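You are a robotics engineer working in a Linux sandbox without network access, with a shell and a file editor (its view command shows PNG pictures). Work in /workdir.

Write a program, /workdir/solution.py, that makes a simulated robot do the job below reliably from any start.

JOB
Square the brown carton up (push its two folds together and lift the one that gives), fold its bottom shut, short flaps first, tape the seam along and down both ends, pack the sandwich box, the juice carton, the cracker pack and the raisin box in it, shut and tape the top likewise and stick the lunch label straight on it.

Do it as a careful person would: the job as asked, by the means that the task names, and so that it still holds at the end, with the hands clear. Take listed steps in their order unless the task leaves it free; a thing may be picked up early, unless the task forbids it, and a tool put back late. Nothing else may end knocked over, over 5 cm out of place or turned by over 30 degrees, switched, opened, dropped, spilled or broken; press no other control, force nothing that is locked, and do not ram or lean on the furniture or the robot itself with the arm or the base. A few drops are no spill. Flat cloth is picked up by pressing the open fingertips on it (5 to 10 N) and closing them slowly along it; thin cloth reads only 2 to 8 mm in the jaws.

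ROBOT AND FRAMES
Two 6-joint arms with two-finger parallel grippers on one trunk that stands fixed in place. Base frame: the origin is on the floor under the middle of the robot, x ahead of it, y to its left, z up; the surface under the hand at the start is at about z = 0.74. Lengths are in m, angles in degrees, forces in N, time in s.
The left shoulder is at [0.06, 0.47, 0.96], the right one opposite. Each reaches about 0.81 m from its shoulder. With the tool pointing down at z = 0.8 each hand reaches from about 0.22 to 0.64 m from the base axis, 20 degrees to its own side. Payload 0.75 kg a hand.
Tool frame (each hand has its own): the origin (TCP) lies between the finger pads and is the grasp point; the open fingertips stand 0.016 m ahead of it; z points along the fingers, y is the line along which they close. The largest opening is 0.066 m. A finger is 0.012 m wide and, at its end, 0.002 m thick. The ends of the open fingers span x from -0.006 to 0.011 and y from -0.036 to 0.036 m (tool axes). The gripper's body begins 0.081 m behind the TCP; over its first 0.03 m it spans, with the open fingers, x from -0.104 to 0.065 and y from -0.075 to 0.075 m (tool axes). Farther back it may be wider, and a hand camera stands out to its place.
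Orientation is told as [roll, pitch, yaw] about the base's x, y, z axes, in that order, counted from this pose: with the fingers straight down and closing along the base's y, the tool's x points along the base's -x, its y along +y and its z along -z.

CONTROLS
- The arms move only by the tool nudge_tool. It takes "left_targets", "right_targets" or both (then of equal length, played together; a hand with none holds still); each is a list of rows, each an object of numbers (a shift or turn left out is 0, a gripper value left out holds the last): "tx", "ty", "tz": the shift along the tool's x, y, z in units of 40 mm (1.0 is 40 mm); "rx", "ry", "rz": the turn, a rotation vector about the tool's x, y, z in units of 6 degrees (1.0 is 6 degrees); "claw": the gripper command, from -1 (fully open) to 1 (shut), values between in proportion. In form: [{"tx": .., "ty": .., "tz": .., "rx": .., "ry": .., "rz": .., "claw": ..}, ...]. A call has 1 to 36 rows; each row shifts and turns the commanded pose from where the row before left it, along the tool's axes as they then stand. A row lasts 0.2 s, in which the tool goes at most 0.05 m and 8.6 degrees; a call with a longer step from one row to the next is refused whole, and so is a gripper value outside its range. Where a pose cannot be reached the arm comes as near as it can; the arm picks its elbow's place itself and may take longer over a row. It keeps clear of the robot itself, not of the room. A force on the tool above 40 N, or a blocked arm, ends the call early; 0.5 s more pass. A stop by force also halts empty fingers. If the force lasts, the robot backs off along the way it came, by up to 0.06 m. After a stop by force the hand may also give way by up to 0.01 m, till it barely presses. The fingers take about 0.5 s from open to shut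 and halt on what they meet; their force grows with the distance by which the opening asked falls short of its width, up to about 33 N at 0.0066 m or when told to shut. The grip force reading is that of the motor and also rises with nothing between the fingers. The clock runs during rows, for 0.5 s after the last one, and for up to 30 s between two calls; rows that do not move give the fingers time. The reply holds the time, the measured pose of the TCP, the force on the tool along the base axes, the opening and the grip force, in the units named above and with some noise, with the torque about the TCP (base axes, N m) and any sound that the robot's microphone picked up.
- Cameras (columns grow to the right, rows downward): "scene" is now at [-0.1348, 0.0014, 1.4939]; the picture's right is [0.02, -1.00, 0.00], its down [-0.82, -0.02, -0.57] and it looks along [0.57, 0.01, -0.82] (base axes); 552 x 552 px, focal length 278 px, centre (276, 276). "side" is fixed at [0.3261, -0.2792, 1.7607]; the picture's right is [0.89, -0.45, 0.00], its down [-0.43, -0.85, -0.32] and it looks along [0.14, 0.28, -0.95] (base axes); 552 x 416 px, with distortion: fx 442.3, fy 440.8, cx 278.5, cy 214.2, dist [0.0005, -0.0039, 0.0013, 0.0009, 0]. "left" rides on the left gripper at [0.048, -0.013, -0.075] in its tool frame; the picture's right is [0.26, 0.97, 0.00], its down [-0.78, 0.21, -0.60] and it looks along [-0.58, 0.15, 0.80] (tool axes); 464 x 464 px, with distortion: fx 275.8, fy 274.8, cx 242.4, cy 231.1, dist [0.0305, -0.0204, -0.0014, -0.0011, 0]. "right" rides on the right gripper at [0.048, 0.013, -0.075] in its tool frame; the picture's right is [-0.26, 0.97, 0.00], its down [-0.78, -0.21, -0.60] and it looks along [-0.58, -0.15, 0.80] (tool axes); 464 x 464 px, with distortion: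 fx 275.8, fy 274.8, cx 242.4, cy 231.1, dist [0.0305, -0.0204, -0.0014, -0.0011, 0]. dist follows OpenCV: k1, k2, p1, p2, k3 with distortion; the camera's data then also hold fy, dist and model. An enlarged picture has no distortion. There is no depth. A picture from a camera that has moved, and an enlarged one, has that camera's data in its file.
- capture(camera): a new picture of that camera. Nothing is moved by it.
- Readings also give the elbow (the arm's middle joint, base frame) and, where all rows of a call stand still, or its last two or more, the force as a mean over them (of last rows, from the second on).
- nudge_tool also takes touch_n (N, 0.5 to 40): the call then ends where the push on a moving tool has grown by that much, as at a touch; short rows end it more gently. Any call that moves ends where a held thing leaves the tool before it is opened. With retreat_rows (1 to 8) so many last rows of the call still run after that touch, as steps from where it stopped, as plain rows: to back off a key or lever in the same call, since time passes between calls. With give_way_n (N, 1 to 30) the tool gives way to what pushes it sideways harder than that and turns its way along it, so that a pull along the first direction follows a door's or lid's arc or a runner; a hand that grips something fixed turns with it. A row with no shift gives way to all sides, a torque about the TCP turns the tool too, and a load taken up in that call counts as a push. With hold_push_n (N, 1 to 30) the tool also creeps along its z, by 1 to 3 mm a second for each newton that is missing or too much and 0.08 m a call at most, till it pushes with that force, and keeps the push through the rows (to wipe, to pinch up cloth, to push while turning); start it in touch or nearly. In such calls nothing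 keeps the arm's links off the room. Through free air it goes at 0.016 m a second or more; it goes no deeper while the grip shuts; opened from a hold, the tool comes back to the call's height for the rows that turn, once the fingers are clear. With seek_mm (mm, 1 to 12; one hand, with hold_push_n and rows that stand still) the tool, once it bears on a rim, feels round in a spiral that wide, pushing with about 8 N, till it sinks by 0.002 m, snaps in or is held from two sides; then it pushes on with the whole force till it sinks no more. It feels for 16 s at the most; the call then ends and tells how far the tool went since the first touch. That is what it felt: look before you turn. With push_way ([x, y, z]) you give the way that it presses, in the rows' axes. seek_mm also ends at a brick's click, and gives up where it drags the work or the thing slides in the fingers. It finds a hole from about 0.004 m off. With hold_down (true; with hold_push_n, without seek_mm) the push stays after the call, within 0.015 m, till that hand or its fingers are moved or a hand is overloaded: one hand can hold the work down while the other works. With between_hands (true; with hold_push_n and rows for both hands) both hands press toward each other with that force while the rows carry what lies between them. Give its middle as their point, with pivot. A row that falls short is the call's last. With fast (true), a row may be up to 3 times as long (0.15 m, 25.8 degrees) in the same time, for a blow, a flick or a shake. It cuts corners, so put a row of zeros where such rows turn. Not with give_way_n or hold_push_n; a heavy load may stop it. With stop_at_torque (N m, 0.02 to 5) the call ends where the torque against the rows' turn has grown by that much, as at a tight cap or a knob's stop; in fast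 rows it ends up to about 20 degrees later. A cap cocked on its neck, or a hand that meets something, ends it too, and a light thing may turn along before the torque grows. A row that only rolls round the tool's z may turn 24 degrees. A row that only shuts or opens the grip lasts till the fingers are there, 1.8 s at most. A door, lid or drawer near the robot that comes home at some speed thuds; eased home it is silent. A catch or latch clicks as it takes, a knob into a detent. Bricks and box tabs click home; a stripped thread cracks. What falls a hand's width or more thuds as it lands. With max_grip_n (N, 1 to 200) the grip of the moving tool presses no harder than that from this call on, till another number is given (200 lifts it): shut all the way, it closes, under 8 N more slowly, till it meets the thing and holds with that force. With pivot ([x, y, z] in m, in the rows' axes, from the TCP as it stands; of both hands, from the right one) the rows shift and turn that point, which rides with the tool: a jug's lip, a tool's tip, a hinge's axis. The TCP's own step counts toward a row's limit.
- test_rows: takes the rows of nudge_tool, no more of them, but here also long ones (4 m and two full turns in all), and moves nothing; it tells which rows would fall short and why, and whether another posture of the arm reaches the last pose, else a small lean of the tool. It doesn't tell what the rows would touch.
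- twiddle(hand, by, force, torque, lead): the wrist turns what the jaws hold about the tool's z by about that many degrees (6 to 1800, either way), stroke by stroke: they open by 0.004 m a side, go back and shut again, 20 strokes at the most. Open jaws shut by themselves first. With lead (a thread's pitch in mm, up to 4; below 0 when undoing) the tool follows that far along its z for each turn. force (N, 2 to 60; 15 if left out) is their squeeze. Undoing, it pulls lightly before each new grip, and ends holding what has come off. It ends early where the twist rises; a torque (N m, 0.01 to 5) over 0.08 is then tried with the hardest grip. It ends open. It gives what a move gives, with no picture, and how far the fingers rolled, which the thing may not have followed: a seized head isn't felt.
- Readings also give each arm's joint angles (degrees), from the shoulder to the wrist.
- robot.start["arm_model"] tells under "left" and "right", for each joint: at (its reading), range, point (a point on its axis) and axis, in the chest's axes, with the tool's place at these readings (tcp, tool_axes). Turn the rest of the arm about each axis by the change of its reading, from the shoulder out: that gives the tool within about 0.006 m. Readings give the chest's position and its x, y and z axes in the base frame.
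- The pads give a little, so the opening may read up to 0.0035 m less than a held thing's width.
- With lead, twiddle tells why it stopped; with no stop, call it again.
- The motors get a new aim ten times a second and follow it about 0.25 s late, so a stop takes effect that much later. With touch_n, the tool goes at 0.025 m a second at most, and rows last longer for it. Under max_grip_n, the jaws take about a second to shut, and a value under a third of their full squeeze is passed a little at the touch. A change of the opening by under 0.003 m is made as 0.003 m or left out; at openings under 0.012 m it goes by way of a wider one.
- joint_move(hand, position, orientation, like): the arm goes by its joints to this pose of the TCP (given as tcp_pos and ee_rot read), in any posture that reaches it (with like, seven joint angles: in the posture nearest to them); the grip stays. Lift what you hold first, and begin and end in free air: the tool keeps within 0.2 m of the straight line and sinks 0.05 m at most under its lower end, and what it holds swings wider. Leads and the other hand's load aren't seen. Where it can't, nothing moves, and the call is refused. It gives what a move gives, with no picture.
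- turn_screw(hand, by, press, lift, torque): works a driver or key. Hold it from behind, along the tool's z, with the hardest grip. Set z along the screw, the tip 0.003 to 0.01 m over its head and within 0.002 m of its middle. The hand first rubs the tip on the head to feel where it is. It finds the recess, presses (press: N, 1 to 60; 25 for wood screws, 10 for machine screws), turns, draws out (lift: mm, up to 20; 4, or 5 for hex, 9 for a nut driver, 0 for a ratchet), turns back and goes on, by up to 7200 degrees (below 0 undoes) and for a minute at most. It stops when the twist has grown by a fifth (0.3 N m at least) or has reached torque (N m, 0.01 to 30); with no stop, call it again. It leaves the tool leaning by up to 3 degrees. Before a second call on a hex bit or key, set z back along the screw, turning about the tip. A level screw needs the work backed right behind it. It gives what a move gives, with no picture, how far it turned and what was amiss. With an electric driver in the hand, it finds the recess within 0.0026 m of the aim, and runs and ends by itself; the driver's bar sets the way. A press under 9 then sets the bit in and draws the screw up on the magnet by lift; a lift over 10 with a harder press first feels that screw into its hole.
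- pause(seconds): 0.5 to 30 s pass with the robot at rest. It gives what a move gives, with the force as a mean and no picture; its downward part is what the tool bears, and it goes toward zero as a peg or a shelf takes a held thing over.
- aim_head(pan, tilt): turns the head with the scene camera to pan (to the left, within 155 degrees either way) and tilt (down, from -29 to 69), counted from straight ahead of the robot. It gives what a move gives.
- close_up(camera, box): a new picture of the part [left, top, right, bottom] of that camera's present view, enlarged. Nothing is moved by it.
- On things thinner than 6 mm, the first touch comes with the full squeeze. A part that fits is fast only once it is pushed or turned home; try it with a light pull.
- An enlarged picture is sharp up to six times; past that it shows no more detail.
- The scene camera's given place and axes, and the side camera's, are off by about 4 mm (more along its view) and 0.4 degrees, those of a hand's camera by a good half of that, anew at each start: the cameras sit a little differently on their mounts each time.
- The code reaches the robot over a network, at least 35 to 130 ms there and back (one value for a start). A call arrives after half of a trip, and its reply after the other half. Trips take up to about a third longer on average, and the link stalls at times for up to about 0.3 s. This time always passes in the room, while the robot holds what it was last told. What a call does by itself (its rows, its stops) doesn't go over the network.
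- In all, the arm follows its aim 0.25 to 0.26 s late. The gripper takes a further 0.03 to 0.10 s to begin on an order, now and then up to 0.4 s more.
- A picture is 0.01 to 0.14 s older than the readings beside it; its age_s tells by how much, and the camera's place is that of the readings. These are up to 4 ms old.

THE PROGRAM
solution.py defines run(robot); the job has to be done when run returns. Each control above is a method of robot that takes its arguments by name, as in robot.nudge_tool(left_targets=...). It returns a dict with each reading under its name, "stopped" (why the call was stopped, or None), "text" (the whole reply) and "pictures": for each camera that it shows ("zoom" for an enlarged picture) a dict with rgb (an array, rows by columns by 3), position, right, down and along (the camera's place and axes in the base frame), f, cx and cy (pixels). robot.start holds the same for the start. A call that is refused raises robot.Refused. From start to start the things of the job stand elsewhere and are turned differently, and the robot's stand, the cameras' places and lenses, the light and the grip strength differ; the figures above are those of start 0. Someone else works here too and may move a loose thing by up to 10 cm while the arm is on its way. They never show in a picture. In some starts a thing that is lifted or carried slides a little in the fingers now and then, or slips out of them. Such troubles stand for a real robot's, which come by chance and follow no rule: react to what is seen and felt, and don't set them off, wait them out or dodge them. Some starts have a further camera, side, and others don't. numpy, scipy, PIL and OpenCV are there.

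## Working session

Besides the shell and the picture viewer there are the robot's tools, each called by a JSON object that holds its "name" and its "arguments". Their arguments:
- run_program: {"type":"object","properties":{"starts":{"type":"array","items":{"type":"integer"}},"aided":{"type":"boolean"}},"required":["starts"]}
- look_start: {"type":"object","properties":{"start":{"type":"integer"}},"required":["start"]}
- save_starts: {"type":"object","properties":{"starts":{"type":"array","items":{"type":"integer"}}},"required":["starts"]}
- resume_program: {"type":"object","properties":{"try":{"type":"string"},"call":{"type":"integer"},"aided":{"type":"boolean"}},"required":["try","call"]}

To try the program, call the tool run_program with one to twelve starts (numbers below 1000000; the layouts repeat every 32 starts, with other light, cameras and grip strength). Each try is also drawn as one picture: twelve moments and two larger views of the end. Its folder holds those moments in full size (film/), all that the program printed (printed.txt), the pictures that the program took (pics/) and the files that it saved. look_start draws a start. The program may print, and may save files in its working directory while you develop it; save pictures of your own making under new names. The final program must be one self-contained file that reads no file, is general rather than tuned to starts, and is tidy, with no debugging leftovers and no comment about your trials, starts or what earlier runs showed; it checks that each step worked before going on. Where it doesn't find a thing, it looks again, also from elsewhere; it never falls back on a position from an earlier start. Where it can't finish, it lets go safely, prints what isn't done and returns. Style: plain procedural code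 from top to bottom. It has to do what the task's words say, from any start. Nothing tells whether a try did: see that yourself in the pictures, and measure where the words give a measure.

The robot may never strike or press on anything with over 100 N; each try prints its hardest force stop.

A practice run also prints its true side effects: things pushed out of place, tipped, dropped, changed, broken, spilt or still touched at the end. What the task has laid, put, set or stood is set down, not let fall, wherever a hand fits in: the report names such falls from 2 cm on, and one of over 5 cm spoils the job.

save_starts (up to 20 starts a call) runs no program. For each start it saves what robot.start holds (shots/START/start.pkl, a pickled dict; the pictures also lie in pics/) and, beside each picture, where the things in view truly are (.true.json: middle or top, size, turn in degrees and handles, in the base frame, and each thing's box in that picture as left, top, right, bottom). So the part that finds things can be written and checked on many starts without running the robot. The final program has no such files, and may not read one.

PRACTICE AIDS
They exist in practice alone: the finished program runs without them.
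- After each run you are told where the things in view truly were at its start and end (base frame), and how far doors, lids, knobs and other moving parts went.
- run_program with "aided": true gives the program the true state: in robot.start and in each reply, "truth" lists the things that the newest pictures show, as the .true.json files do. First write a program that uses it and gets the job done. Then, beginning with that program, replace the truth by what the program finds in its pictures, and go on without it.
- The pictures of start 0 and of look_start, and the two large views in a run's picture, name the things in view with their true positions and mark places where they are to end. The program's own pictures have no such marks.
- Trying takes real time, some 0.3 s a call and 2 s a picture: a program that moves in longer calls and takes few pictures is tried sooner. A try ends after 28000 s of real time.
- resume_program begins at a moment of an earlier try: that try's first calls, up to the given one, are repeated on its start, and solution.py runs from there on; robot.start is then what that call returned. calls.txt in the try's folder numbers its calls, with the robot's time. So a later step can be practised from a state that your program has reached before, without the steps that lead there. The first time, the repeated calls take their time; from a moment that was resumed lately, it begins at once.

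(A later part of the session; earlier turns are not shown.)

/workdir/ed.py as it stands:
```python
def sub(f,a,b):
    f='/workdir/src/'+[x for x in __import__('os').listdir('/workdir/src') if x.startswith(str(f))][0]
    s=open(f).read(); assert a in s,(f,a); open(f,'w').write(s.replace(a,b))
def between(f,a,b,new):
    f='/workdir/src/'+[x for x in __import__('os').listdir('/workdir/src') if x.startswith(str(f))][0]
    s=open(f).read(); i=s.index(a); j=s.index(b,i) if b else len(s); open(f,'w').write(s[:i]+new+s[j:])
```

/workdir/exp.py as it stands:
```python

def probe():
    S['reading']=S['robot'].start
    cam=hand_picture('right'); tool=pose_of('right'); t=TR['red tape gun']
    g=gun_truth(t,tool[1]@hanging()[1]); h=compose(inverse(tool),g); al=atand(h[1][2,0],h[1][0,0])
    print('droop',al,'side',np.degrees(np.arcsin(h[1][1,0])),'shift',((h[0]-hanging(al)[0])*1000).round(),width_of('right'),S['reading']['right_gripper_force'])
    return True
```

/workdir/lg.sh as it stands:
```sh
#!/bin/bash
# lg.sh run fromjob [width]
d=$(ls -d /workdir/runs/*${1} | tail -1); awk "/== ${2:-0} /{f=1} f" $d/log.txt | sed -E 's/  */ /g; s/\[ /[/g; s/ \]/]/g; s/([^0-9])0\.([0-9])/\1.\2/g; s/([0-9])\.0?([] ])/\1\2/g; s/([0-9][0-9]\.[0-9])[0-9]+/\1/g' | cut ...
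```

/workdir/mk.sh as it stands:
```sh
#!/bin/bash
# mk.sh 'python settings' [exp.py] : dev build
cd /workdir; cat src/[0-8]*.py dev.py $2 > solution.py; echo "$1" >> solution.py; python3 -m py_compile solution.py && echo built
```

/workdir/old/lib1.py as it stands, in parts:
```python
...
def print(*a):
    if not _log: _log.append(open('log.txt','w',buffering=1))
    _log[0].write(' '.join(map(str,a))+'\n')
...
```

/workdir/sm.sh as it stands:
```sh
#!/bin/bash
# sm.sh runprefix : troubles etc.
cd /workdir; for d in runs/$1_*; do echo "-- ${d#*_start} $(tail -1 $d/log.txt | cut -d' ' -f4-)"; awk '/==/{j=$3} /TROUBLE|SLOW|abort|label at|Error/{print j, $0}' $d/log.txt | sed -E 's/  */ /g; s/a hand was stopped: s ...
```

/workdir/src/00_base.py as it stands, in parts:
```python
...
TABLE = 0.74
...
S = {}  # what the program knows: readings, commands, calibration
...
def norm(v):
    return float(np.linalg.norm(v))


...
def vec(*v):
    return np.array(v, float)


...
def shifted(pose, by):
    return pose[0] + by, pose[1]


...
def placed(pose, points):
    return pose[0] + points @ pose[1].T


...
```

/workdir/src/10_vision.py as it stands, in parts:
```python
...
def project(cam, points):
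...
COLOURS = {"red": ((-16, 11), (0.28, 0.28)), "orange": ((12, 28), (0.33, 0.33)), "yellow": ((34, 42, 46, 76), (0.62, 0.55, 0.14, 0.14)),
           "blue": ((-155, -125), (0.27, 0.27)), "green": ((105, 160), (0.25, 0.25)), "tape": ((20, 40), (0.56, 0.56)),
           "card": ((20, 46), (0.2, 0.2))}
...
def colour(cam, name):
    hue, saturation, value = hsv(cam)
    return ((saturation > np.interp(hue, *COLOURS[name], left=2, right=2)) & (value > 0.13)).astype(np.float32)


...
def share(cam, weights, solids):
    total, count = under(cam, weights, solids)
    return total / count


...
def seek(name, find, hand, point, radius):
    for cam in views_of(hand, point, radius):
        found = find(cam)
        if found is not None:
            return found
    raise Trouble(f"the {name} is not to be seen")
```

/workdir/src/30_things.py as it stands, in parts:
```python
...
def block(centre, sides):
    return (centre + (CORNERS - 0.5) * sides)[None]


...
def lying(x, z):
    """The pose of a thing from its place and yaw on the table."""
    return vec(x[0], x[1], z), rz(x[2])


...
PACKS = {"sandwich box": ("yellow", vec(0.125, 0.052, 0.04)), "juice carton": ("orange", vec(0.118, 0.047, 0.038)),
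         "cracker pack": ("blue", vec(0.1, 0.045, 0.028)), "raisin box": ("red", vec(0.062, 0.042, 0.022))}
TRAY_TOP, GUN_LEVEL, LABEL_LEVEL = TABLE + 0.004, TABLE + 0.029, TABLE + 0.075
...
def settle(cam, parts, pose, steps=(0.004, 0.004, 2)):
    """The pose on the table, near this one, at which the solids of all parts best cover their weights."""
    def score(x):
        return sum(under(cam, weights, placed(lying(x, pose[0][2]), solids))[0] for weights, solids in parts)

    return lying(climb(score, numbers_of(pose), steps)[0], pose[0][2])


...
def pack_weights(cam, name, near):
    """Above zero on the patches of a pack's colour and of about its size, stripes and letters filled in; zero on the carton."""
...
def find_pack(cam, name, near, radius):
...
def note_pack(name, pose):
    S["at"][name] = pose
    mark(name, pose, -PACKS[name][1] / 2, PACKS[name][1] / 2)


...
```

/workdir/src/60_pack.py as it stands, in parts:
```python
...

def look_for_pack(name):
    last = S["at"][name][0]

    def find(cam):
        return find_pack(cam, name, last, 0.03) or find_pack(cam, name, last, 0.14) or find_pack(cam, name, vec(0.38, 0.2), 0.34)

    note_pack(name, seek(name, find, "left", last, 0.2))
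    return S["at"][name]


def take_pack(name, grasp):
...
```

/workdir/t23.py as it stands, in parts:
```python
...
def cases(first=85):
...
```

View /workdir/v/a.png

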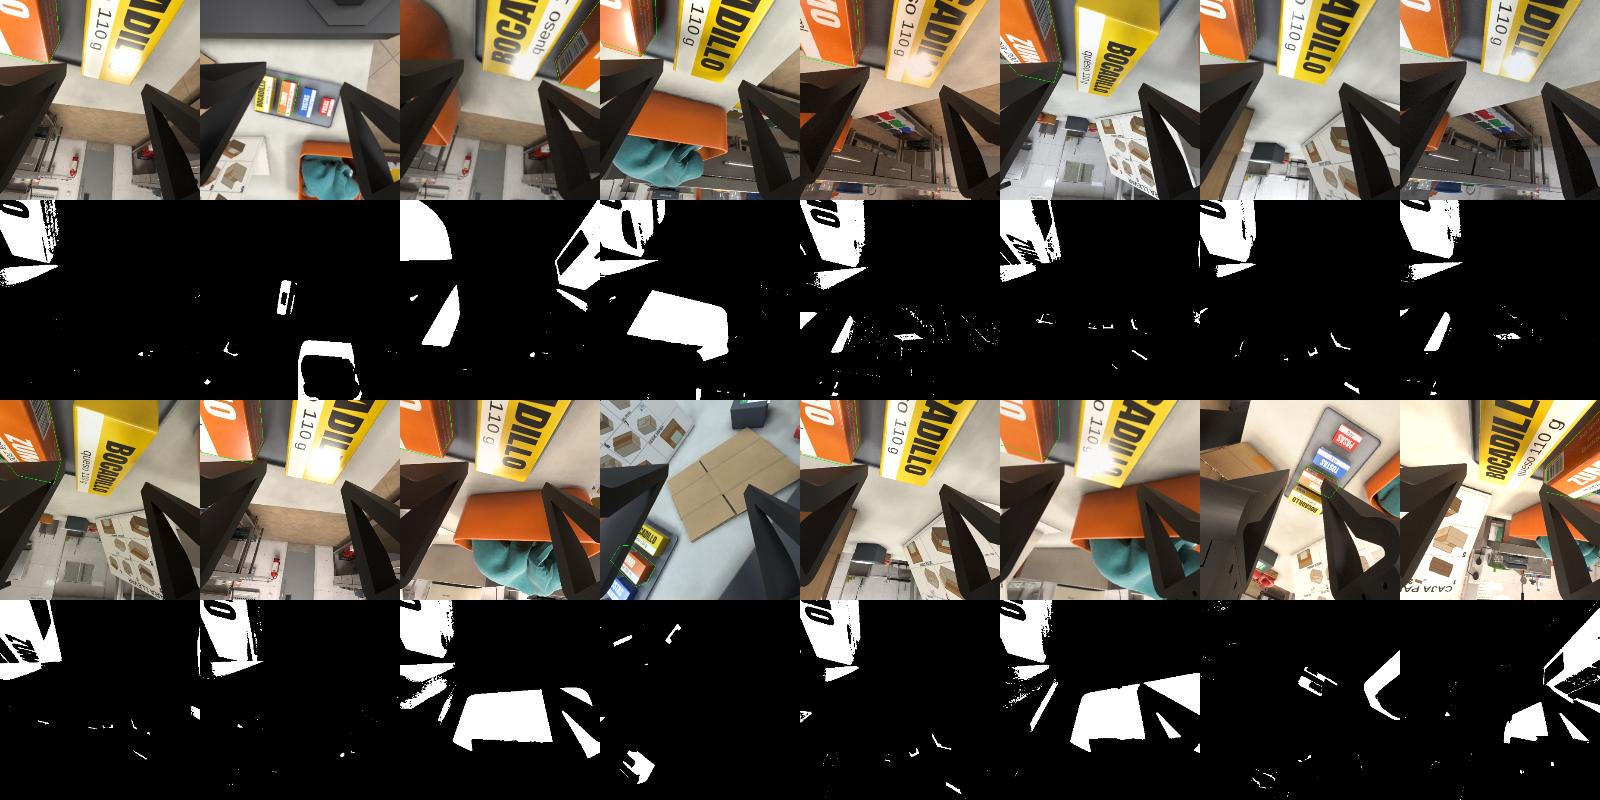

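```bash
cd /workdir && cat > _e.py <<'E'
from ed import *
sub('10','''    return ((saturation > np.interp(hue, *COLOURS[name], left=2, right=2)) & (value > 0.13)).astype(np.float32)
''','''    found = (saturation > np.interp(hue, *COLOURS[name], left=2, right=2)) & (value > 0.13)
    if name == "orange":  # in glare it pales toward yellow
        found |= (cam["rgb"][..., 0] >= 245) & (abs(hue - 28) < 16) & (abs(saturation - 0.385) < 0.165)
    return found.astype(np.float32)
''')
E
python3 _e.py; cat > t24.py <<'E'
exec(open('t23.py').read().split("if __name__")[0])
name='juice carton'; S['carton solids']=np.zeros((0,8,3)); IM=[]
for f,c,T,mk,meta in cases(103):
    if 'start102' not in f or name not in T: continue
    t=T[name]; d=norm(meta['position']-vec(*t['centre']))
    if not(c=='left' and d<0.16 and f[5:8]=='104' or f.endswith(('104_start102/pics/473_zoom.png',))): continue
    cam=mk(); pose=lying((*t['centre'][:2],t['yaw']),t['centre'][2]); B=block(0*X,PACKS[name][1]); w=pack_weights(cam,name,pose[0]); p=settle(cam,[(w,B)],pose)
    print(f,t['centre'],t['yaw'],(p[0]-pose[0])*1000,share(cam,w,placed(p,B)))
    im=cam['rgb'][...,::-1].copy()
    for q,col in((pose,(0,255,0)),(p,(255,0,0))): cv2.polylines(im,[cv2.convexHull(project(cam,placed(q,B))[0].astype(np.int32))],1,col,2)
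    IM.append(cv2.resize(np.vstack([im,np.dstack([255*(w>0)]*3).astype(np.uint8)]),(300,600)))
cv2.imwrite('v/a.png',np.hstack(IM))
E
python3 t24.py
```

```text
runs/104_start102/pics/390_left.png [0.568, 0.201, 0.763] -175.0 [ 1. -3.  0.] 0.5776062702345002
runs/104_start102/pics/451_left.png [0.568, 0.201, 0.763] -175.0 [ 2.25 -3.5   0.  ] 0.5904257930586791
runs/104_start102/pics/467_left.png [0.365, 0.27, 0.759] 66.0 [4. 0. 0.] 0.5343162684247026
runs/104_start102/pics/482_left.png [0.365, 0.27, 0.759] 66.0 [ 4. -1.  0.] 0.6532835547652316
```

View /workdir/v/a.png

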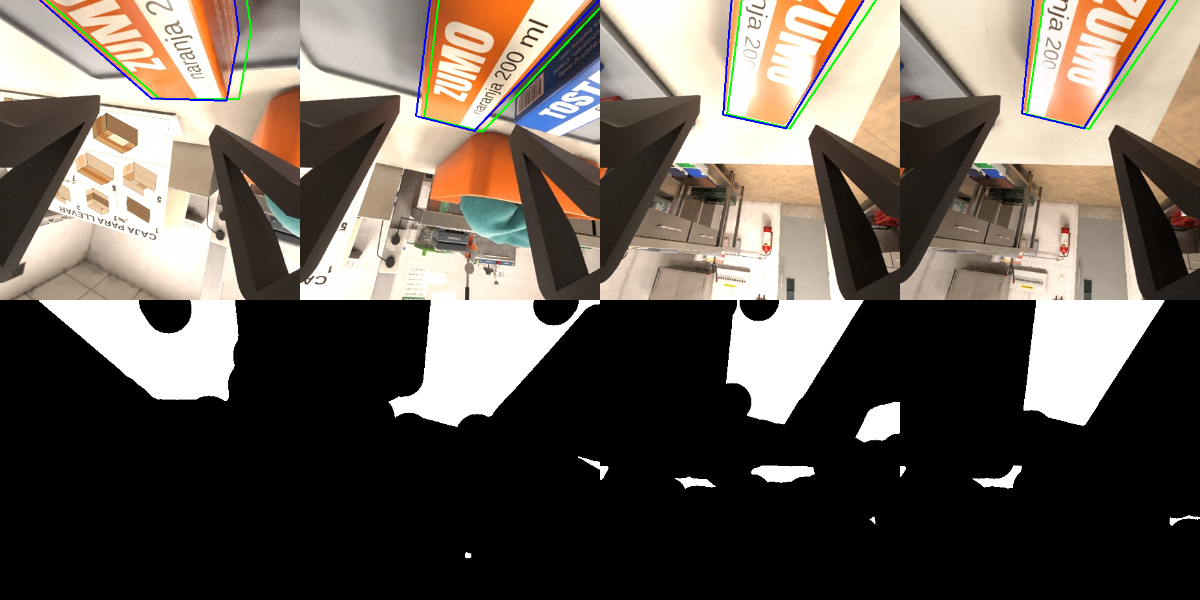

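```bash
cd /workdir && cat > t25.py <<'E'
exec(open('t23.py').read().split("if __name__")[0])
S['carton solids']=np.zeros((0,8,3)); IM=[]; R={}
for f,c,T,mk,meta in cases(80):
    if c!='left': continue
    near=[(norm(meta['position']-vec(*T[n]['centre'])),n) for n in PACKS if n in T]
    near=[x for x in near if x[0]<0.17]
    if not near: continue
    cam=mk()
    def off(n): return abs(project(cam,vec(*T[n]['centre']))[0]-275)
    name=min((n for _,n in near),key=off); t=T[name]
    if off(name)>90: continue
    pose=lying((*t['centre'][:2],t['yaw']),TRAY_TOP+PACKS[name][1][2]/2); B=block(0*X,PACKS[name][1]); w=pack_weights(cam,name,pose[0]); p=settle(cam,[(w,B)],shifted(pose,vec(.003,-.003,0)))
    e=(p[0]-pose[0])@pose[1]*1000; sh=share(cam,w,placed(p,B)); R.setdefault(name,[]).append((*e[:2],sh))
    if norm(e)>8 or sh<0.35:
        print(f[5:],name,e.round(),round(sh,2)); im=cam['rgb'][...,::-1].copy()
        for q,col in((pose,(0,255,0)),(p,(255,0,0))): cv2.polylines(im,[cv2.convexHull(project(cam,placed(q,B))[0].astype(np.int32))],1,col,2)
        IM.append(cv2.resize(np.vstack([im,np.dstack([255*(w>0)]*3).astype(np.uint8)]),(200,400)))
for n,v in R.items(): v=np.array(v); print(n,len(v),'rms',np.sqrt((v[:,:2]**2).mean(0)),'share',np.percentile(v[:,2],(0,10,50)))
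IM=IM[:16]; IM+=[IM[0]*0]*(-len(IM)%8); cv2.imwrite('v/a.png',np.vstack([np.hstack(IM[i:i+8]) for i in range(0,len(IM),8)]))
E
python3 t25.py
```

```text
083_start25/pics/399_left.png sandwich box [-8.  7.  0.] 0.65
083_start25/pics/444_left.png cracker pack [-11.   6.   0.] 0.69
083_start25/pics/461_left.png cracker pack [8. 3. 0.] 0.66
083_start25/pics/482_left.png raisin box [-12.   7.   0.] 0.68
097_start25/pics/337_left.png sandwich box [-10.   7.   0.] 0.65
097_start25/pics/383_left.png cracker pack [-11.   6.   0.] 0.69
097_start25/pics/399_left.png cracker pack [8. 4. 0.] 0.64
097_start25/pics/433_left.png raisin box [-12.   7.   0.] 0.69
097_start76/pics/438_left.png cracker pack [1. 5. 0.] 0.33
103_start102/pics/345_left.png sandwich box [-7. -5.  0.] 0.38
104_start102/pics/482_left.png juice carton [-6. -5.  0.] 0.62
sandwich box 26 rms [3.806 3.615] share [0.383 0.528 0.595]
juice carton 27 rms [3.032 3.366] share [0.413 0.463 0.534]
cracker pack 26 rms [4.786 3.42 ] share [0.331 0.474 0.663]
raisin box 24 rms [4.245 3.566] share [0.364 0.473 0.651]
```

View /workdir/v/a.png

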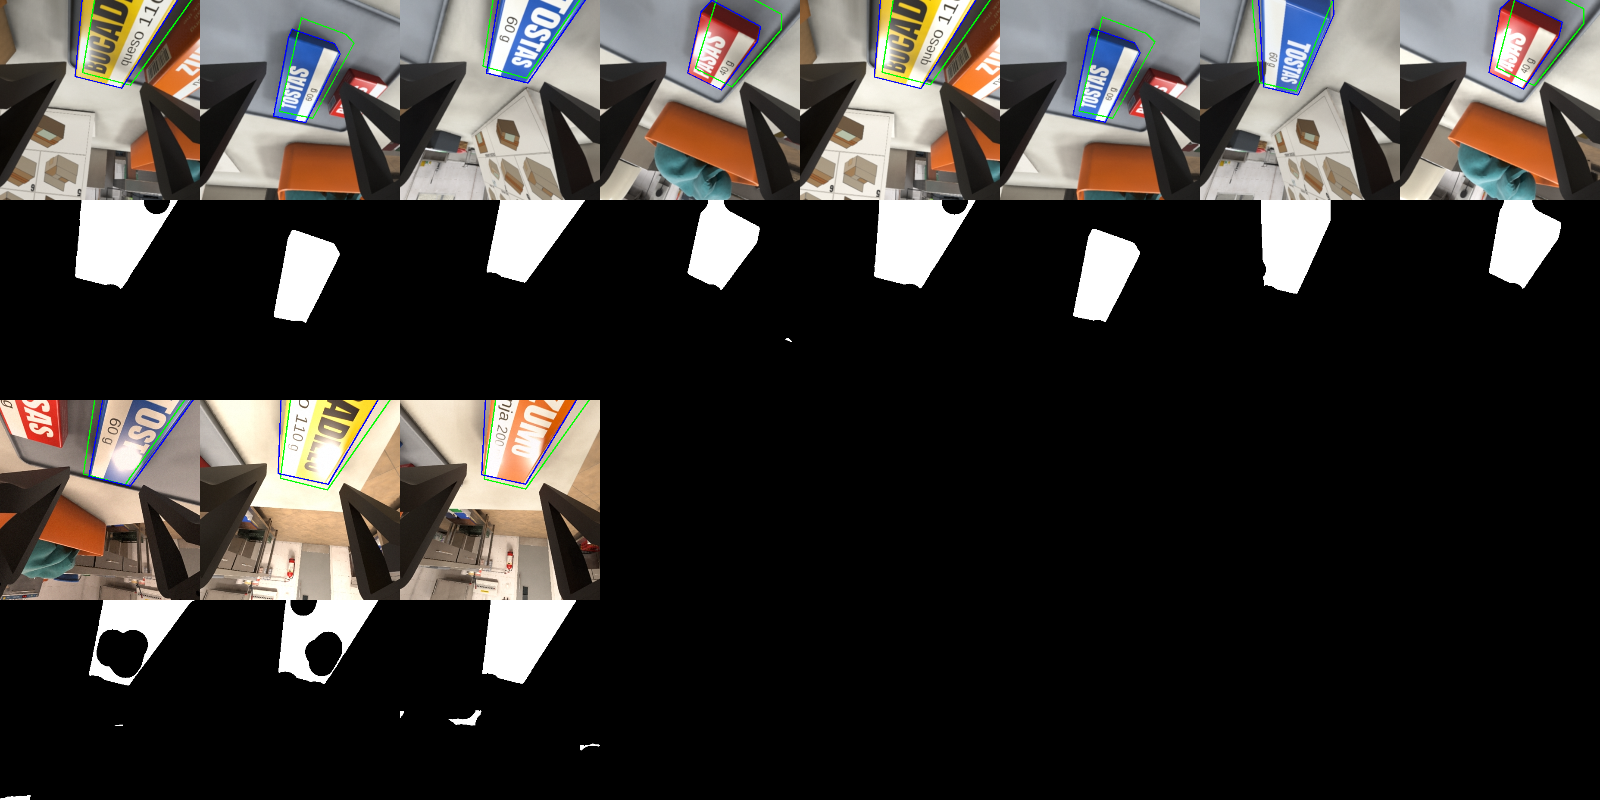

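```bash
cd /workdir && cat > _e.py <<'E'
from ed import *
sub('60','''def look_for_pack(name):
    last = S["at"][name][0]

    def find(cam):
        return find_pack(cam, name, last, 0.03) or find_pack(cam, name, last, 0.14) or find_pack(cam, name, vec(0.38, 0.2), 0.34)

    note_pack(name, seek(name, find, "left", last, 0.2))
    return S["at"][name]
''','''def look_for_pack(name):
    """Look round the place where the pack was last seen, and only then farther afield."""
    last, middle = S["at"][name][0], vec(0.38, 0.2, TABLE)
    try:
        pose = seek(name, lambda cam: find_pack(cam, name, last, 0.03) or find_pack(cam, name, last, 0.14), "left", last, 0.2)
    except Trouble:
        pose = seek(name, lambda cam: find_pack(cam, name, middle, 0.34), "left", middle, 0.34)
    note_pack(name, pose)
    return pose
''')
E
python3 _e.py; ./mk.sh "RESUME=('103_start102',10);UNTIL=11;WATCH=('down',)"
```

```text
built
```

{"name": "resume_program", "arguments": {"try": "103_start102", "call": 317, "aided": true}}

```text
start 102: the program ran to its end; ended at 711 s after 41 calls; force stops 0; side effects: none; picture: runs/105_start102/film.png
truly, at the start (base frame, m): brown carton middle [0.469, -0.058, 0.742], turned -111.0 degrees; sandwich box middle [0.574, 0.123, 0.764], turned -175.0 degrees; brown carton inside top [0.428, -0.042, 0.818], turned -111.0 degrees; juice carton middle [0.568, 0.201, 0.763], turned -175.0 degrees; cracker pack middle [0.561, 0.274, 0.758], turned -175.0 degrees; raisin box middle [0.556, 0.344, 0.755], turned -175.0 degrees; lunch label middle [0.558, -0.362, 0.815], turned -98.0 degrees; brown carton back bottom flap middle [0.333, -0.166, 0.751], turned to 0.0 degrees (shut 90.0, open 0.0); brown carton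 front bottom flap middle [0.386, -0.026, 0.742], turned to 0.0 degrees (shut 90.0, open 0.0); brown carton left bottom flap middle [0.4, 0.001, 0.748], turned to 0.0 degrees (shut 90.0, open 0.0); brown carton back wall middle [0.416, -0.198, 0.751], turned to 178.0 degrees (shut 90.0, open 0.0); brown carton left wall middle [0.48, -0.029, 0.748], turned to 2.0 degrees (shut 90.0, open 0.0); lunch tray middle [0.565, 0.231, 0.745], turned -175.0 degrees; brown carton back top flap middle [0.499, -0.229, 0.751], turned to 0.0 degrees (shut 90.0, open 0.0); brown carton front top flap middle [0.552, -0.089, 0.742], turned to 0.0 degrees (shut 90.0, open 0.0); brown carton left top flap middle [0.559, -0.059, 0.748], turned to 0.0 degrees (shut 90.0, open 0.0)
truly, at the end (base frame, m): brown carton middle [0.429, 0.057, 0.792], turned -97.0 degrees; sandwich box middle [0.369, 0.122, 0.767], turned -11.0 degrees; brown carton inside top [0.353, 0.067, 0.748], turned -97.0 degrees; juice carton middle [0.358, 0.007, 0.766], turned -10.0 degrees; cracker pack middle [0.561, 0.274, 0.758], turned -175.0 degrees; raisin box middle [0.556, 0.344, 0.755], turned -175.0 degrees; lunch label middle [0.558, -0.362, 0.815], turned -98.0 degrees; red tape gun middle [0.401, -0.462, 0.769], turned -81.0 degrees; brown carton left top flap middle [0.366, 0.17, 0.877], turned to 0.0 degrees (shut 90.0, open 0.0); brown carton left wall middle [0.366, 0.17, 0.792], turned to 88.1 degrees (shut 90.0, open 0.0); brown carton back top flap middle [0.276, 0.072, 0.881], turned to -0.5 degrees (shut 90.0, open 0.0); brown carton right top flap middle [0.339, -0.042, 0.877], turned to 0.0 degrees (shut 90.0, open 0.0); brown carton back wall middle [0.276, 0.071, 0.792], turned to 91.9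 degrees (shut 90.0, open 0.0)
truly, parts that move: brown carton back bottom flap turns from 90 (shut) to 0 (open) degrees: 0 at the start, 0 to 90.1 on the way, 90.1 at the end; brown carton front bottom flap turns from 90 (shut) to 0 (open) degrees: 0 at the start, 0 to 90.2 on the way, 90.2 at the end; brown carton left bottom flap turns from 90 (shut) to 0 (open) degrees: 0 at the start, 0 to 89.9 on the way, 89.9 at the end; brown carton back wall turns from 90 (shut) to 0 (open) degrees: 178 at the start, 91.9 to 178 on the way, 91.9 at the end; brown carton left wall turns from 90 (shut) to 0 (open) degrees: 2 at the start, 2 to 88.1 on the way, 88.1 at the end; brown carton back top flap turns from 90 (shut) to 0 (open) degrees: 0 at the start, -0.5 to 0 on the way, -0.5 at the end; brown carton front top flap turns from 90 (shut) to 0 (open) degrees: 0 at the start, 0 to 1.3 on the way, 1.3 at the end; brown carton left top flap turns from 90 (shut) to 0 (open) degrees: 0 at the start, 0 to 0 on the way, 0 at the end
Stopped, since until. Not done: pack the cracker pack; pack the raisin box; fold the short top flaps; turn it for taping; fold the long top flaps; tape the top; stick the label on
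```

```bash
cd /workdir && ./lg.sh 105_start102 10 150 | head -32
```

```text
[317] == 10 pack juice carton t=642 cpu=1
[318] seen upright [.356 .061] [82 -2 2 2 3 0] .020 | m[.353 .064 .792] y-97 t90 lw=88
[319] inside juice carton .013
[325] grasps 1792.1
[325] place [.375 .28 245] .650
[328] pack [-1.75 0 0] 1.875 .602
[331] width .047
[339] seen upright [.356 .061] [82 -2 1 2 3 0] .020 | m[.353 .064 .792] y-97 t90 lw=88
[340] inside juice carton .015
[341] grasps .632
[344] pack [.5 -3.5 0] 4.875 .615
[347] width .047
[351] confirm [0 0 0] 0
[353] l p[.387 .01 .806] d[2.1 1.4 1.3] a.4 F[-3 5.5 3.8] w.0473 q[60 37 95 -48 20 97]
[357] seen upright [.356 .061] [82 -2 1 2 3 0] .020 | m[.353 .064 .792] y-97 t90 lw=88
[358] inside juice carton .988
[358] == end t=710 cpu=6
```

```bash
cd /workdir && ./mk.sh "WATCH=()"; cp -r src old/src_ctx11a
```

```text
built
```

{"name": "run_program", "arguments": {"starts": [71,72,73,106,77,67], "aided": true}}

```text
start 71: the program ran to its end; ended at 1146 s after 598 calls; force stops 0; side effects: none; picture: runs/106_start71/film.png
truly, at the start (base frame, m): brown carton middle [0.394, -0.022, 0.742], turned -67.0 degrees; sandwich box middle [0.474, 0.171, 0.764], turned -177.0 degrees; brown carton inside top [0.353, -0.039, 0.818], turned -67.0 degrees; juice carton middle [0.47, 0.248, 0.763], turned -177.0 degrees; cracker pack middle [0.466, 0.321, 0.758], turned -177.0 degrees; raisin box middle [0.463, 0.391, 0.755], turned -177.0 degrees; lunch label middle [0.47, -0.383, 0.815], turned -74.0 degrees; brown carton back bottom flap middle [0.371, -0.195, 0.751], turned to 0.0 degrees (shut 90.0, open 0.0); brown carton front bottom flap middle [0.312, -0.057, 0.742], turned to 0.0 degrees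 (shut 90.0, open 0.0); brown carton left bottom flap middle [0.304, -0.027, 0.748], turned to 0.0 degrees (shut 90.0, open 0.0); brown carton back wall middle [0.453, -0.16, 0.751], turned to 178.0 degrees (shut 90.0, open 0.0); lunch tray middle [0.469, 0.278, 0.745], turned -177.0 degrees; brown carton left wall middle [0.382, 0.006, 0.748], turned to 2.0 degrees (shut 90.0, open 0.0); brown carton left top flap middle [0.461, 0.039, 0.748], turned to 0.0 degrees (shut 90.0, open 0.0); brown carton back top flap middle [0.534, -0.125, 0.751], turned to 0.0 degrees (shut 90.0, open 0.0); brown carton front top flap middle [0.476, 0.013, 0.742], turned to 0.0 degrees (shut 90.0, open 0.0)
truly, at the end (base frame, m): brown carton middle [0.4, 0.019, 0.792], turned -31.0 degrees; sandwich box middle [0.311, -0.011, 0.767], turned -123.0 degrees; brown carton inside top [0.36, -0.046, 0.748], turned -31.0 degrees; juice carton middle [0.418, -0.073, 0.766], turned -122.0 degrees; cracker pack middle [0.37, -0.039, 0.757], turned -122.0 degrees; raisin box middle [0.38, -0.019, 0.782], turned -122.0 degrees; lunch label middle [0.359, -0.068, 0.845], turned -121.0 degrees; red tape gun middle [0.294, -0.42, 0.769], turned -91.0 degrees; label feeder middle [0.495, -0.376, 0.777], turned -74.0 degrees; brown carton back wall middle [0.326, -0.115, 0.792], turned to 92.5 degrees (shut 90.0, open 0.0); brown carton back top flap middle [0.346, -0.083, 0.843], turned to 90.0 degrees (shut 90.0, open 0.0); lunch tray middle [0.469, 0.278, 0.745], turned -177.0 degrees
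truly, parts that move: brown carton back bottom flap turns from 90 (shut) to 0 (open) degrees: 0 at the start, 0 to 90.4 on the way, 90 at the end; brown carton front bottom flap turns from 90 (shut) to 0 (open) degrees: 0 at the start, -1.8 to 90.3 on the way, 90 at the end; brown carton left bottom flap turns from 90 (shut) to 0 (open) degrees: 0 at the start, 0 to 134.7 on the way, 89.7 at the end; brown carton back wall turns from 90 (shut) to 0 (open) degrees: 178 at the start, 45 to 178 on the way, 92.5 at the end; brown carton left wall turns from 90 (shut) to 0 (open) degrees: 2 at the start, 2 to 135 on the way, 87.5 at the end; brown carton left top flap turns from 90 (shut) to 0 (open) degrees: 0 at the start, 0 to 122.7 on the way, 89.9 at the end; brown carton back top flap turns from 90 (shut) to 0 (open) degrees: 0 at the start, -1.4 to 90.3 on the way, 90 at the end; brown carton front top flap turns from 90 (shut) to 0 (open) degrees: 0 at the start, 0 to 90.3 on the way, 90.2 at the end
The carton is packed, taped and labelled.

start 72: the program ran to its end; ended at 1036 s after 520 calls; force stops 0; side effects: none; picture: runs/106_start72/film.png
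truly, at the start (base frame, m): brown carton middle [0.461, 0.026, 0.742], turned -108.0 degrees; sandwich box middle [0.569, 0.283, 0.764], turned -89.0 degrees; brown carton inside top [0.419, 0.039, 0.818], turned -108.0 degrees; juice carton middle [0.491, 0.281, 0.763], turned -89.0 degrees; cracker pack middle [0.418, 0.279, 0.758], turned -89.0 degrees; raisin box middle [0.348, 0.277, 0.755], turned -89.0 degrees; lunch label middle [0.522, -0.372, 0.815], turned -72.0 degrees; lunch tray middle [0.461, 0.28, 0.745], turned -89.0 degrees; brown carton back bottom flap middle [0.331, -0.09, 0.751], turned to 0.0 degrees (shut 90.0, open 0.0); brown carton left bottom flap middle [0.39, 0.08, 0.748], turned to 0.0 degrees (shut 90.0, open 0.0); brown carton back wall middle [0.416, -0.117, 0.751], turned to 178.0 degrees (shut 90.0, open 0.0); brown carton front bottom flap middle [0.377, 0.053, 0.742], turned to 0.0 degrees (shut 90.0, open 0.0); brown carton left wall middle [0.471, 0.055, 0.748], turned to 2.0 degrees (shut 90.0, open 0.0); brown carton back top flap middle [0.501, -0.144, 0.751], turned to 0.0 degrees (shut 90.0, open 0.0); brown carton left top flap middle [0.552, 0.029, 0.748], turned to 0.0 degrees (shut 90.0, open 0.0); brown carton front top flap middle [0.546, -0.001, 0.742], turned to 0.0 degrees (shut 90.0, open 0.0)
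truly, at the end (base frame, m): brown carton middle [0.401, 0.018, 0.792], turned -29.0 degrees; sandwich box middle [0.31, -0.014, 0.767], turned 59.0 degrees; brown carton inside top [0.364, -0.049, 0.748], turned -29.0 degrees; juice carton middle [0.42, -0.075, 0.766], turned -121.0 degrees; cracker pack middle [0.37, -0.04, 0.757], turned 59.0 degrees; raisin box middle [0.381, -0.022, 0.782], turned 61.0 degrees; lunch label middle [0.357, -0.063, 0.845], turned -119.0 degrees; red tape gun middle [0.355, -0.388, 0.769], turned -83.0 degrees; brown carton back wall middle [0.331, -0.119, 0.792], turned to 91.9 degrees (shut 90.0, open 0.0); brown carton back top flap middle [0.349, -0.085, 0.843], turned to 90.2 degrees (shut 90.0, open 0.0); lunch tray middle [0.461, 0.28, 0.745], turned -89.0 degrees
truly, parts that move: brown carton back bottom flap turns from 90 (shut) to 0 (open) degrees: 0 at the start, 0 to 90.3 on the way, 90 at the end; brown carton left bottom flap turns from 90 (shut) to 0 (open) degrees: 0 at the start, 0 to 134.1 on the way, 89.7 at the end; brown carton back wall turns from 90 (shut) to 0 (open) degrees: 178 at the start, 45 to 178 on the way, 91.9 at the end; brown carton front bottom flap turns from 90 (shut) to 0 (open) degrees: 0 at the start, -1.3 to 90.3 on the way, 90 at the end; brown carton left wall turns from 90 (shut) to 0 (open) degrees: 2 at the start, 2 to 135 on the way, 88.1 at the end; brown carton back top flap turns from 90 (shut) to 0 (open) degrees: 0 at the start, -1.4 to 90.3 on the way, 90.2 at the end; brown carton left top flap turns from 90 (shut) to 0 (open) degrees: 0 at the start, 0 to 125 on the way, 89.9 at the end; brown carton front top flap turns from 90 (shut) to 0 (open) degrees: 0 at the start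, 0 to 90.4 on the way, 90.2 at the end
The carton is packed, taped and labelled.

start 73: the program ran to its end; ended at 1013 s after 517 calls; force stops 0; side effects: none; picture: runs/106_start73/film.png
truly, at the start (base frame, m): brown carton middle [0.429, -0.022, 0.742], turned -103.0 degrees; sandwich box middle [0.486, 0.204, 0.764], turned 170.0 degrees; brown carton inside top [0.386, -0.012, 0.819], turned -103.0 degrees; juice carton middle [0.499, 0.281, 0.763], turned 170.0 degrees; cracker pack middle [0.511, 0.353, 0.758], turned 170.0 degrees; raisin box middle [0.523, 0.422, 0.755], turned 170.0 degrees; lunch label middle [0.54, -0.328, 0.815], turned -90.0 degrees; lunch tray middle [0.504, 0.311, 0.745], turned 170.0 degrees; brown carton back bottom flap middle [0.308, -0.148, 0.751], turned to 0.0 degrees (shut 90.0, open 0.0); brown carton back wall middle [0.395, -0.168, 0.751], turned to 178.0 degrees (shut 90.0, open 0.0); brown carton front bottom flap middle [0.343, -0.002, 0.742], turned to 0.0 degrees (shut 90.0, open 0.0); brown carton left bottom flap middle [0.354, 0.027, 0.749], turned to 0.0 degrees (shut 90.0, open 0.0); brown carton left wall middle [0.436, 0.007, 0.749], turned to 2.0 degrees (shut 90.0, open 0.0); brown carton back top flap middle [0.481, -0.189, 0.751], turned to 0.0 degrees (shut 90.0, open 0.0); brown carton front top flap middle [0.516, -0.043, 0.742], turned to 0.0 degrees (shut 90.0, open 0.0); brown carton left top flap middle [0.519, -0.012, 0.749], turned to 0.0 degrees (shut 90.0, open 0.0)
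truly, at the end (base frame, m): brown carton middle [0.373, -0.006, 0.792], turned -30.0 degrees; sandwich box middle [0.283, -0.033, 0.767], turned 59.0 degrees; brown carton inside top [0.334, -0.072, 0.748], turned -30.0 degrees; juice carton middle [0.385, -0.105, 0.766], turned -121.0 degrees; cracker pack middle [0.335, -0.07, 0.757], turned -122.0 degrees; raisin box middle [0.351, -0.045, 0.782], turned -121.0 degrees; lunch label middle [0.332, -0.094, 0.845], turned -120.0 degrees; red tape gun middle [0.39, -0.406, 0.769], turned -92.0 degrees; brown carton back wall middle [0.3, -0.141, 0.792], turned to 92.1 degrees (shut 90.0, open 0.0); brown carton back top flap middle [0.319, -0.108, 0.843], turned to 90.2 degrees (shut 90.0, open 0.0); brown carton right top flap middle [0.395, -0.109, 0.839], turned to 89.9 degrees (shut 90.0, open 0.0); lunch tray middle [0.504, 0.311, 0.745], turned 170.0 degrees; brown carton left top flap middle [0.278, -0.038, 0.839], turned to 89.9 degrees (shut 90.0, open 0.0)
truly, parts that move: brown carton back bottom flap turns from 90 (shut) to 0 (open) degrees: 0 at the start, 0 to 90.3 on the way, 90 at the end; brown carton back wall turns from 90 (shut) to 0 (open) degrees: 178 at the start, 45 to 178 on the way, 92.1 at the end; brown carton front bottom flap turns from 90 (shut) to 0 (open) degrees: 0 at the start, -1.7 to 90.3 on the way, 90 at the end; brown carton left bottom flap turns from 90 (shut) to 0 (open) degrees: 0 at the start, 0 to 132.4 on the way, 89.7 at the end; brown carton left wall turns from 90 (shut) to 0 (open) degrees: 2 at the start, 2 to 135 on the way, 87.9 at the end; brown carton back top flap turns from 90 (shut) to 0 (open) degrees: 0 at the start, -1.4 to 90.3 on the way, 90.2 at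 the end; brown carton front top flap turns from 90 (shut) to 0 (open) degrees: 0 at the start, 0 to 90.4 on the way, 90.2 at the end; brown carton left top flap turns from 90 (shut) to 0 (open) degrees: 0 at the start, 0 to 122.4 on the way, 89.9 at the end
The carton is packed, taped and labelled.

start 106: the program ran to its end; ended at 353 s after 201 calls; force stops 0; side effects: none; picture: runs/106_start106/film.png
truly, at the start (base frame, m): brown carton middle [0.498, -0.055, 0.742], turned -73.0 degrees; sandwich box middle [0.57, 0.378, 0.764], turned 2.0 degrees; brown carton inside top [0.456, -0.069, 0.818], turned -73.0 degrees; juice carton middle [0.572, 0.301, 0.763], turned 2.0 degrees; cracker pack middle [0.574, 0.228, 0.758], turned 2.0 degrees; raisin box middle [0.576, 0.158, 0.755], turned 2.0 degrees; lunch label middle [0.612, -0.365, 0.815], turned -85.0 degrees; brown carton left bottom flap middle [0.408, -0.052, 0.748], turned to 0.0 degrees (shut 90.0, open 0.0); brown carton front bottom flap middle [0.413, -0.082, 0.742], turned to 0.0 degrees (shut 90.0, open 0.0); brown carton left wall middle [0.489, -0.027, 0.748], turned to 2.0 degrees (shut 90.0, open 0.0); brown carton back bottom flap middle [0.458, -0.225, 0.751], turned to 0.0 degrees (shut 90.0, open 0.0); brown carton back wall middle [0.542, -0.199, 0.751], turned to 178.0 degrees (shut 90.0, open 0.0); brown carton left top flap middle [0.571, -0.002, 0.748], turned to 0.0 degrees (shut 90.0, open 0.0); brown carton front top flap middle [0.583, -0.029, 0.742], turned to 0.0 degrees (shut 90.0, open 0.0); brown carton back top flap middle [0.627, -0.173, 0.751], turned to 0.0 degrees (shut 90.0, open 0.0)
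truly, at the end (base frame, m): brown carton middle [0.461, -0.14, 0.742], turned -89.0 degrees; sandwich box middle [0.57, 0.379, 0.764], turned 2.0 degrees; brown carton inside top [0.416, -0.141, 0.818], turned -89.0 degrees; juice carton middle [0.572, 0.301, 0.763], turned 2.0 degrees; cracker pack middle [0.574, 0.228, 0.758], turned 2.0 degrees; raisin box middle [0.576, 0.158, 0.755], turned 2.0 degrees; lunch label middle [0.612, -0.365, 0.815], turned -85.0 degrees; brown carton right bottom flap middle [0.377, -0.248, 0.818], turned to 0.0 degrees (shut 90.0, open 0.0); red tape gun middle [0.433, -0.46, 0.769], turned -87.0 degrees; brown carton back bottom flap middle [0.372, -0.141, 0.895], turned to 0.4 degrees (shut 90.0, open 0.0); brown carton right wall middle [0.462, -0.247, 0.819], turned to 90.0 degrees (shut 90.0, open 0.0); brown carton back wall middle [0.461, -0.14, 0.895], turned to 90.0 degrees (shut 90.0, open 0.0)
truly, parts that move: brown carton left bottom flap turns from 90 (shut) to 0 (open) degrees: 0 at the start, 0 to 0.3 on the way, 0.3 at the end; brown carton front bottom flap turns from 90 (shut) to 0 (open) degrees: 0 at the start, 0 to 0.3 on the way, 0.3 at the end; brown carton left wall turns from 90 (shut) to 0 (open) degrees: 2 at the start, 2 to 135 on the way, 90 at the end; brown carton back bottom flap turns from 90 (shut) to 0 (open) degrees: 0 at the start, 0 to 0.4 on the way, 0.4 at the end; brown carton back wall turns from 90 (shut) to 0 (open) degrees: 178 at the start, 45 to 178 on the way, 90 at the end; brown carton left top flap turns from 90 (shut) to 0 (open) degrees: 0 at the start, 0 to 0 on the way, 0 at the end; brown carton front top flap turns from 90 (shut) to 0 (open) degrees: 0 at the start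, 0 to 0 on the way, 0 at the end; brown carton back top flap turns from 90 (shut) to 0 (open) degrees: 0 at the start, 0 to 0 on the way, 0 at the end
Starting the step anew, since the carton is not to be seen on its side.
Starting the step anew, since the carton is not to be seen on its side.
Starting the step anew, since the carton is not to be seen on its side.
Starting the step anew, since the carton is not to be seen on its side.
Stopped, since the carton is not to be seen on its side. Not done: square the carton up; stand it bottom up; fold the short bottom flaps; turn it for taping; fold the long bottom flaps; tape the bottom; lay it on its end; stand it upright; pack the sandwich box; pack the juice carton; pack the cracker pack; pack the raisin box; fold the short top flaps; turn it for taping; fold the long top flaps; tape the top; stick the label on

start 77: the program ran to its end; ended at 995 s after 516 calls; force stops 0; side effects: none; picture: runs/106_start77/film.png
truly, at the start (base frame, m): brown carton middle [0.434, 0.088, 0.742], turned -79.0 degrees; sandwich box middle [0.519, 0.501, 0.764], turned 3.0 degrees; brown carton inside top [0.39, 0.079, 0.818], turned -79.0 degrees; juice carton middle [0.523, 0.423, 0.763], turned 3.0 degrees; cracker pack middle [0.527, 0.35, 0.758], turned 3.0 degrees; raisin box middle [0.531, 0.28, 0.755], turned 3.0 degrees; lunch label middle [0.506, -0.289, 0.815], turned -84.0 degrees; brown carton back bottom flap middle [0.375, -0.076, 0.751], turned to 0.0 degrees (shut 90.0, open 0.0); brown carton back wall middle [0.462, -0.06, 0.751], turned to 178.0 degrees (shut 90.0, open 0.0); brown carton front bottom flap middle [0.347, 0.071, 0.742], turned to 0.0 degrees (shut 90.0, open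 0.0); brown carton left bottom flap middle [0.345, 0.102, 0.748], turned to 0.0 degrees (shut 90.0, open 0.0); brown carton left wall middle [0.429, 0.117, 0.748], turned to 2.0 degrees (shut 90.0, open 0.0); lunch tray middle [0.525, 0.393, 0.745], turned 3.0 degrees; brown carton back top flap middle [0.549, -0.043, 0.751], turned to 0.0 degrees (shut 90.0, open 0.0); brown carton front top flap middle [0.522, 0.104, 0.742], turned to 0.0 degrees (shut 90.0, open 0.0); brown carton left top flap middle [0.512, 0.133, 0.748], turned to 0.0 degrees (shut 90.0, open 0.0)
truly, at the end (base frame, m): brown carton middle [0.388, 0.019, 0.792], turned -27.0 degrees; sandwich box middle [0.299, -0.023, 0.767], turned 63.0 degrees; brown carton inside top [0.353, -0.049, 0.748], turned -27.0 degrees; cracker pack middle [0.36, -0.042, 0.757], turned 62.0 degrees; raisin box middle [0.368, -0.023, 0.782], turned 62.0 degrees; lunch label middle [0.349, -0.072, 0.845], turned -118.0 degrees; red tape gun middle [0.356, -0.353, 0.769], turned -86.0 degrees; brown carton back wall middle [0.322, -0.12, 0.792], turned to 92.0 degrees (shut 90.0, open 0.0); brown carton back top flap middle [0.34, -0.086, 0.843], turned to 90.0 degrees (shut 90.0, open 0.0)
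truly, parts that move: brown carton back bottom flap turns from 90 (shut) to 0 (open) degrees: 0 at the start, 0 to 90.3 on the way, 90 at the end; brown carton back wall turns from 90 (shut) to 0 (open) degrees: 178 at the start, 45 to 178 on the way, 92 at the end; brown carton front bottom flap turns from 90 (shut) to 0 (open) degrees: 0 at the start, -1.5 to 90.3 on the way, 90 at the end; brown carton left bottom flap turns from 90 (shut) to 0 (open) degrees: 0 at the start, 0 to 134.9 on the way, 89.7 at the end; brown carton left wall turns from 90 (shut) to 0 (open) degrees: 2 at the start, 2 to 135 on the way, 88 at the end; brown carton back top flap turns from 90 (shut) to 0 (open) degrees: 0 at the start, -1.3 to 90.3 on the way, 90 at the end; brown carton front top flap turns from 90 (shut) to 0 (open) degrees: 0 at the start, 0 to 90.4 on the way, 90.2 at the end; brown carton left top flap turns from 90 (shut) to 0 (open) degrees: 0 at the start, 0 to 121.5 on the way, 89.9 at the end
The carton is packed, taped and labelled.

start 67: the program ran to its end; ended at 1051 s after 524 calls; force stops 0; side effects: none; picture: runs/106_start67/film.png
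truly, at the start (base frame, m): brown carton middle [0.389, 0.138, 0.742], turned -83.0 degrees; sandwich box middle [0.406, 0.537, 0.764], turned -27.0 degrees; brown carton inside top [0.345, 0.132, 0.818], turned -83.0 degrees; juice carton middle [0.371, 0.467, 0.763], turned -27.0 degrees; cracker pack middle [0.338, 0.402, 0.758], turned -27.0 degrees; raisin box middle [0.307, 0.339, 0.755], turned -27.0 degrees; lunch label middle [0.444, -0.21, 0.815], turned -109.0 degrees; brown carton back bottom flap middle [0.319, -0.022, 0.751], turned to 0.0 degrees (shut 90.0, open 0.0); brown carton front bottom flap middle [0.301, 0.127, 0.742], turned to 0.0 degrees (shut 90.0, open 0.0); brown carton left bottom flap middle [0.301, 0.158, 0.748], turned to 0.0 degrees (shut 90.0, open 0.0); brown carton back wall middle [0.407, -0.011, 0.751], turned to 178.0 degrees (shut 90.0, open 0.0); brown carton left wall middle [0.386, 0.168, 0.748], turned to 2.0 degrees (shut 90.0, open 0.0); brown carton back top flap middle [0.495, -0.001, 0.751], turned to 0.0 degrees (shut 90.0, open 0.0); brown carton front top flap middle [0.477, 0.148, 0.742], turned to 0.0 degrees (shut 90.0, open 0.0); brown carton left top flap middle [0.47, 0.178, 0.748], turned to 0.0 degrees (shut 90.0, open 0.0); lunch tray middle [0.357, 0.44, 0.745], turned -27.0 degrees
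truly, at the end (base frame, m): brown carton middle [0.378, 0.034, 0.792], turned -29.0 degrees; sandwich box middle [0.286, 0.0, 0.767], turned 60.0 degrees; brown carton inside top [0.34, -0.033, 0.748], turned -29.0 degrees; juice carton middle [0.395, -0.061, 0.766], turned -120.0 degrees; cracker pack middle [0.344, -0.026, 0.757], turned -122.0 degrees; raisin box middle [0.358, -0.002, 0.782], turned 60.0 degrees; lunch label middle [0.332, -0.051, 0.845], turned -119.0 degrees; red tape gun middle [0.287, -0.294, 0.769], turned -94.0 degrees; lunch tray middle [0.357, 0.44, 0.745], turned -27.0 degrees; cane basket middle [0.495, -0.478, 0.76], turned -90.0 degrees; brown carton back wall middle [0.307, -0.103, 0.792], turned to 92.2 degrees (shut 90.0, open 0.0); brown carton back top flap middle [0.326, -0.07, 0.843], turned to 90.2 degrees (shut 90.0, open 0.0); red napkin middle [0.523, -0.495, 0.765], its own corners [[0.47, -0.403, 0.746], [0.47, -0.548, 0.747], [0.55, -0.587, 0.789], [0.584, -0.407, 0.746]], 35% lying open; label feeder middle [0.469, -0.218, 0.777], turned -109.0 degrees
truly, parts that move: brown carton back bottom flap turns from 90 (shut) to 0 (open) degrees: 0 at the start, 0 to 90.4 on the way, 90 at the end; brown carton front bottom flap turns from 90 (shut) to 0 (open) degrees: 0 at the start, -1.4 to 90.3 on the way, 90 at the end; brown carton left bottom flap turns from 90 (shut) to 0 (open) degrees: 0 at the start, 0 to 132.2 on the way, 89.7 at the end; brown carton back wall turns from 90 (shut) to 0 (open) degrees: 178 at the start, 45 to 178 on the way, 92.2 at the end; brown carton left wall turns from 90 (shut) to 0 (open) degrees: 2 at the start, 2 to 135 on the way, 87.8 at the end; brown carton back top flap turns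 from 90 (shut) to 0 (open) degrees: 0 at the start, -2 to 90.3 on the way, 90.2 at the end; brown carton front top flap turns from 90 (shut) to 0 (open) degrees: 0 at the start, -0.4 to 90.4 on the way, 90.2 at the end; brown carton left top flap turns from 90 (shut) to 0 (open) degrees: 0 at the start, 0 to 124.1 on the way, 89.9 at the end
The carton is packed, taped and labelled.
```

```bash
cd /workdir && ./sm.sh 106 | cut -c1-130
```

```text
-- 106 t=353 cpu=32
1 [152] TROUBLE the carton is not to be seen on its side
1 [163] TROUBLE the carton is not to be seen on its side
1 [174] TROUBLE the carton is not to be seen on its side
1 [185] TROUBLE the carton is not to be seen on its side
-- 67 t=1050 cpu=91
17 [524] label at [-0.002 -0.021 2.125] label [ 1. -20. 53.] yaw 0.0 0 [0.845, 0.845] n524
-- 71 t=1145 cpu=69
17 [598] label at [ 0.006 -0.019 0. ] label [ 10. -19. 53.] yaw 0.0 0 [0.845, 0.845] n598
-- 72 t=1035 cpu=68
17 [520] label at [-0.002 -0.015 -1.5 ] label [ 1. -15. 53.] yaw 0.0 0 [0.844, 0.845] n520
-- 73 t=1012 cpu=68
17 [517] label at [ 0.007 -0.022 1.5 ] label [ 8. -20. 53.] yaw 0.0 0 [0.844, 0.845] n517
-- 77 t=994 cpu=63
17 [516] label at [ 0.006 -0.024 1.375] label [ 7. -22. 53.] yaw -1.0 0 [0.845, 0.845] n516
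```

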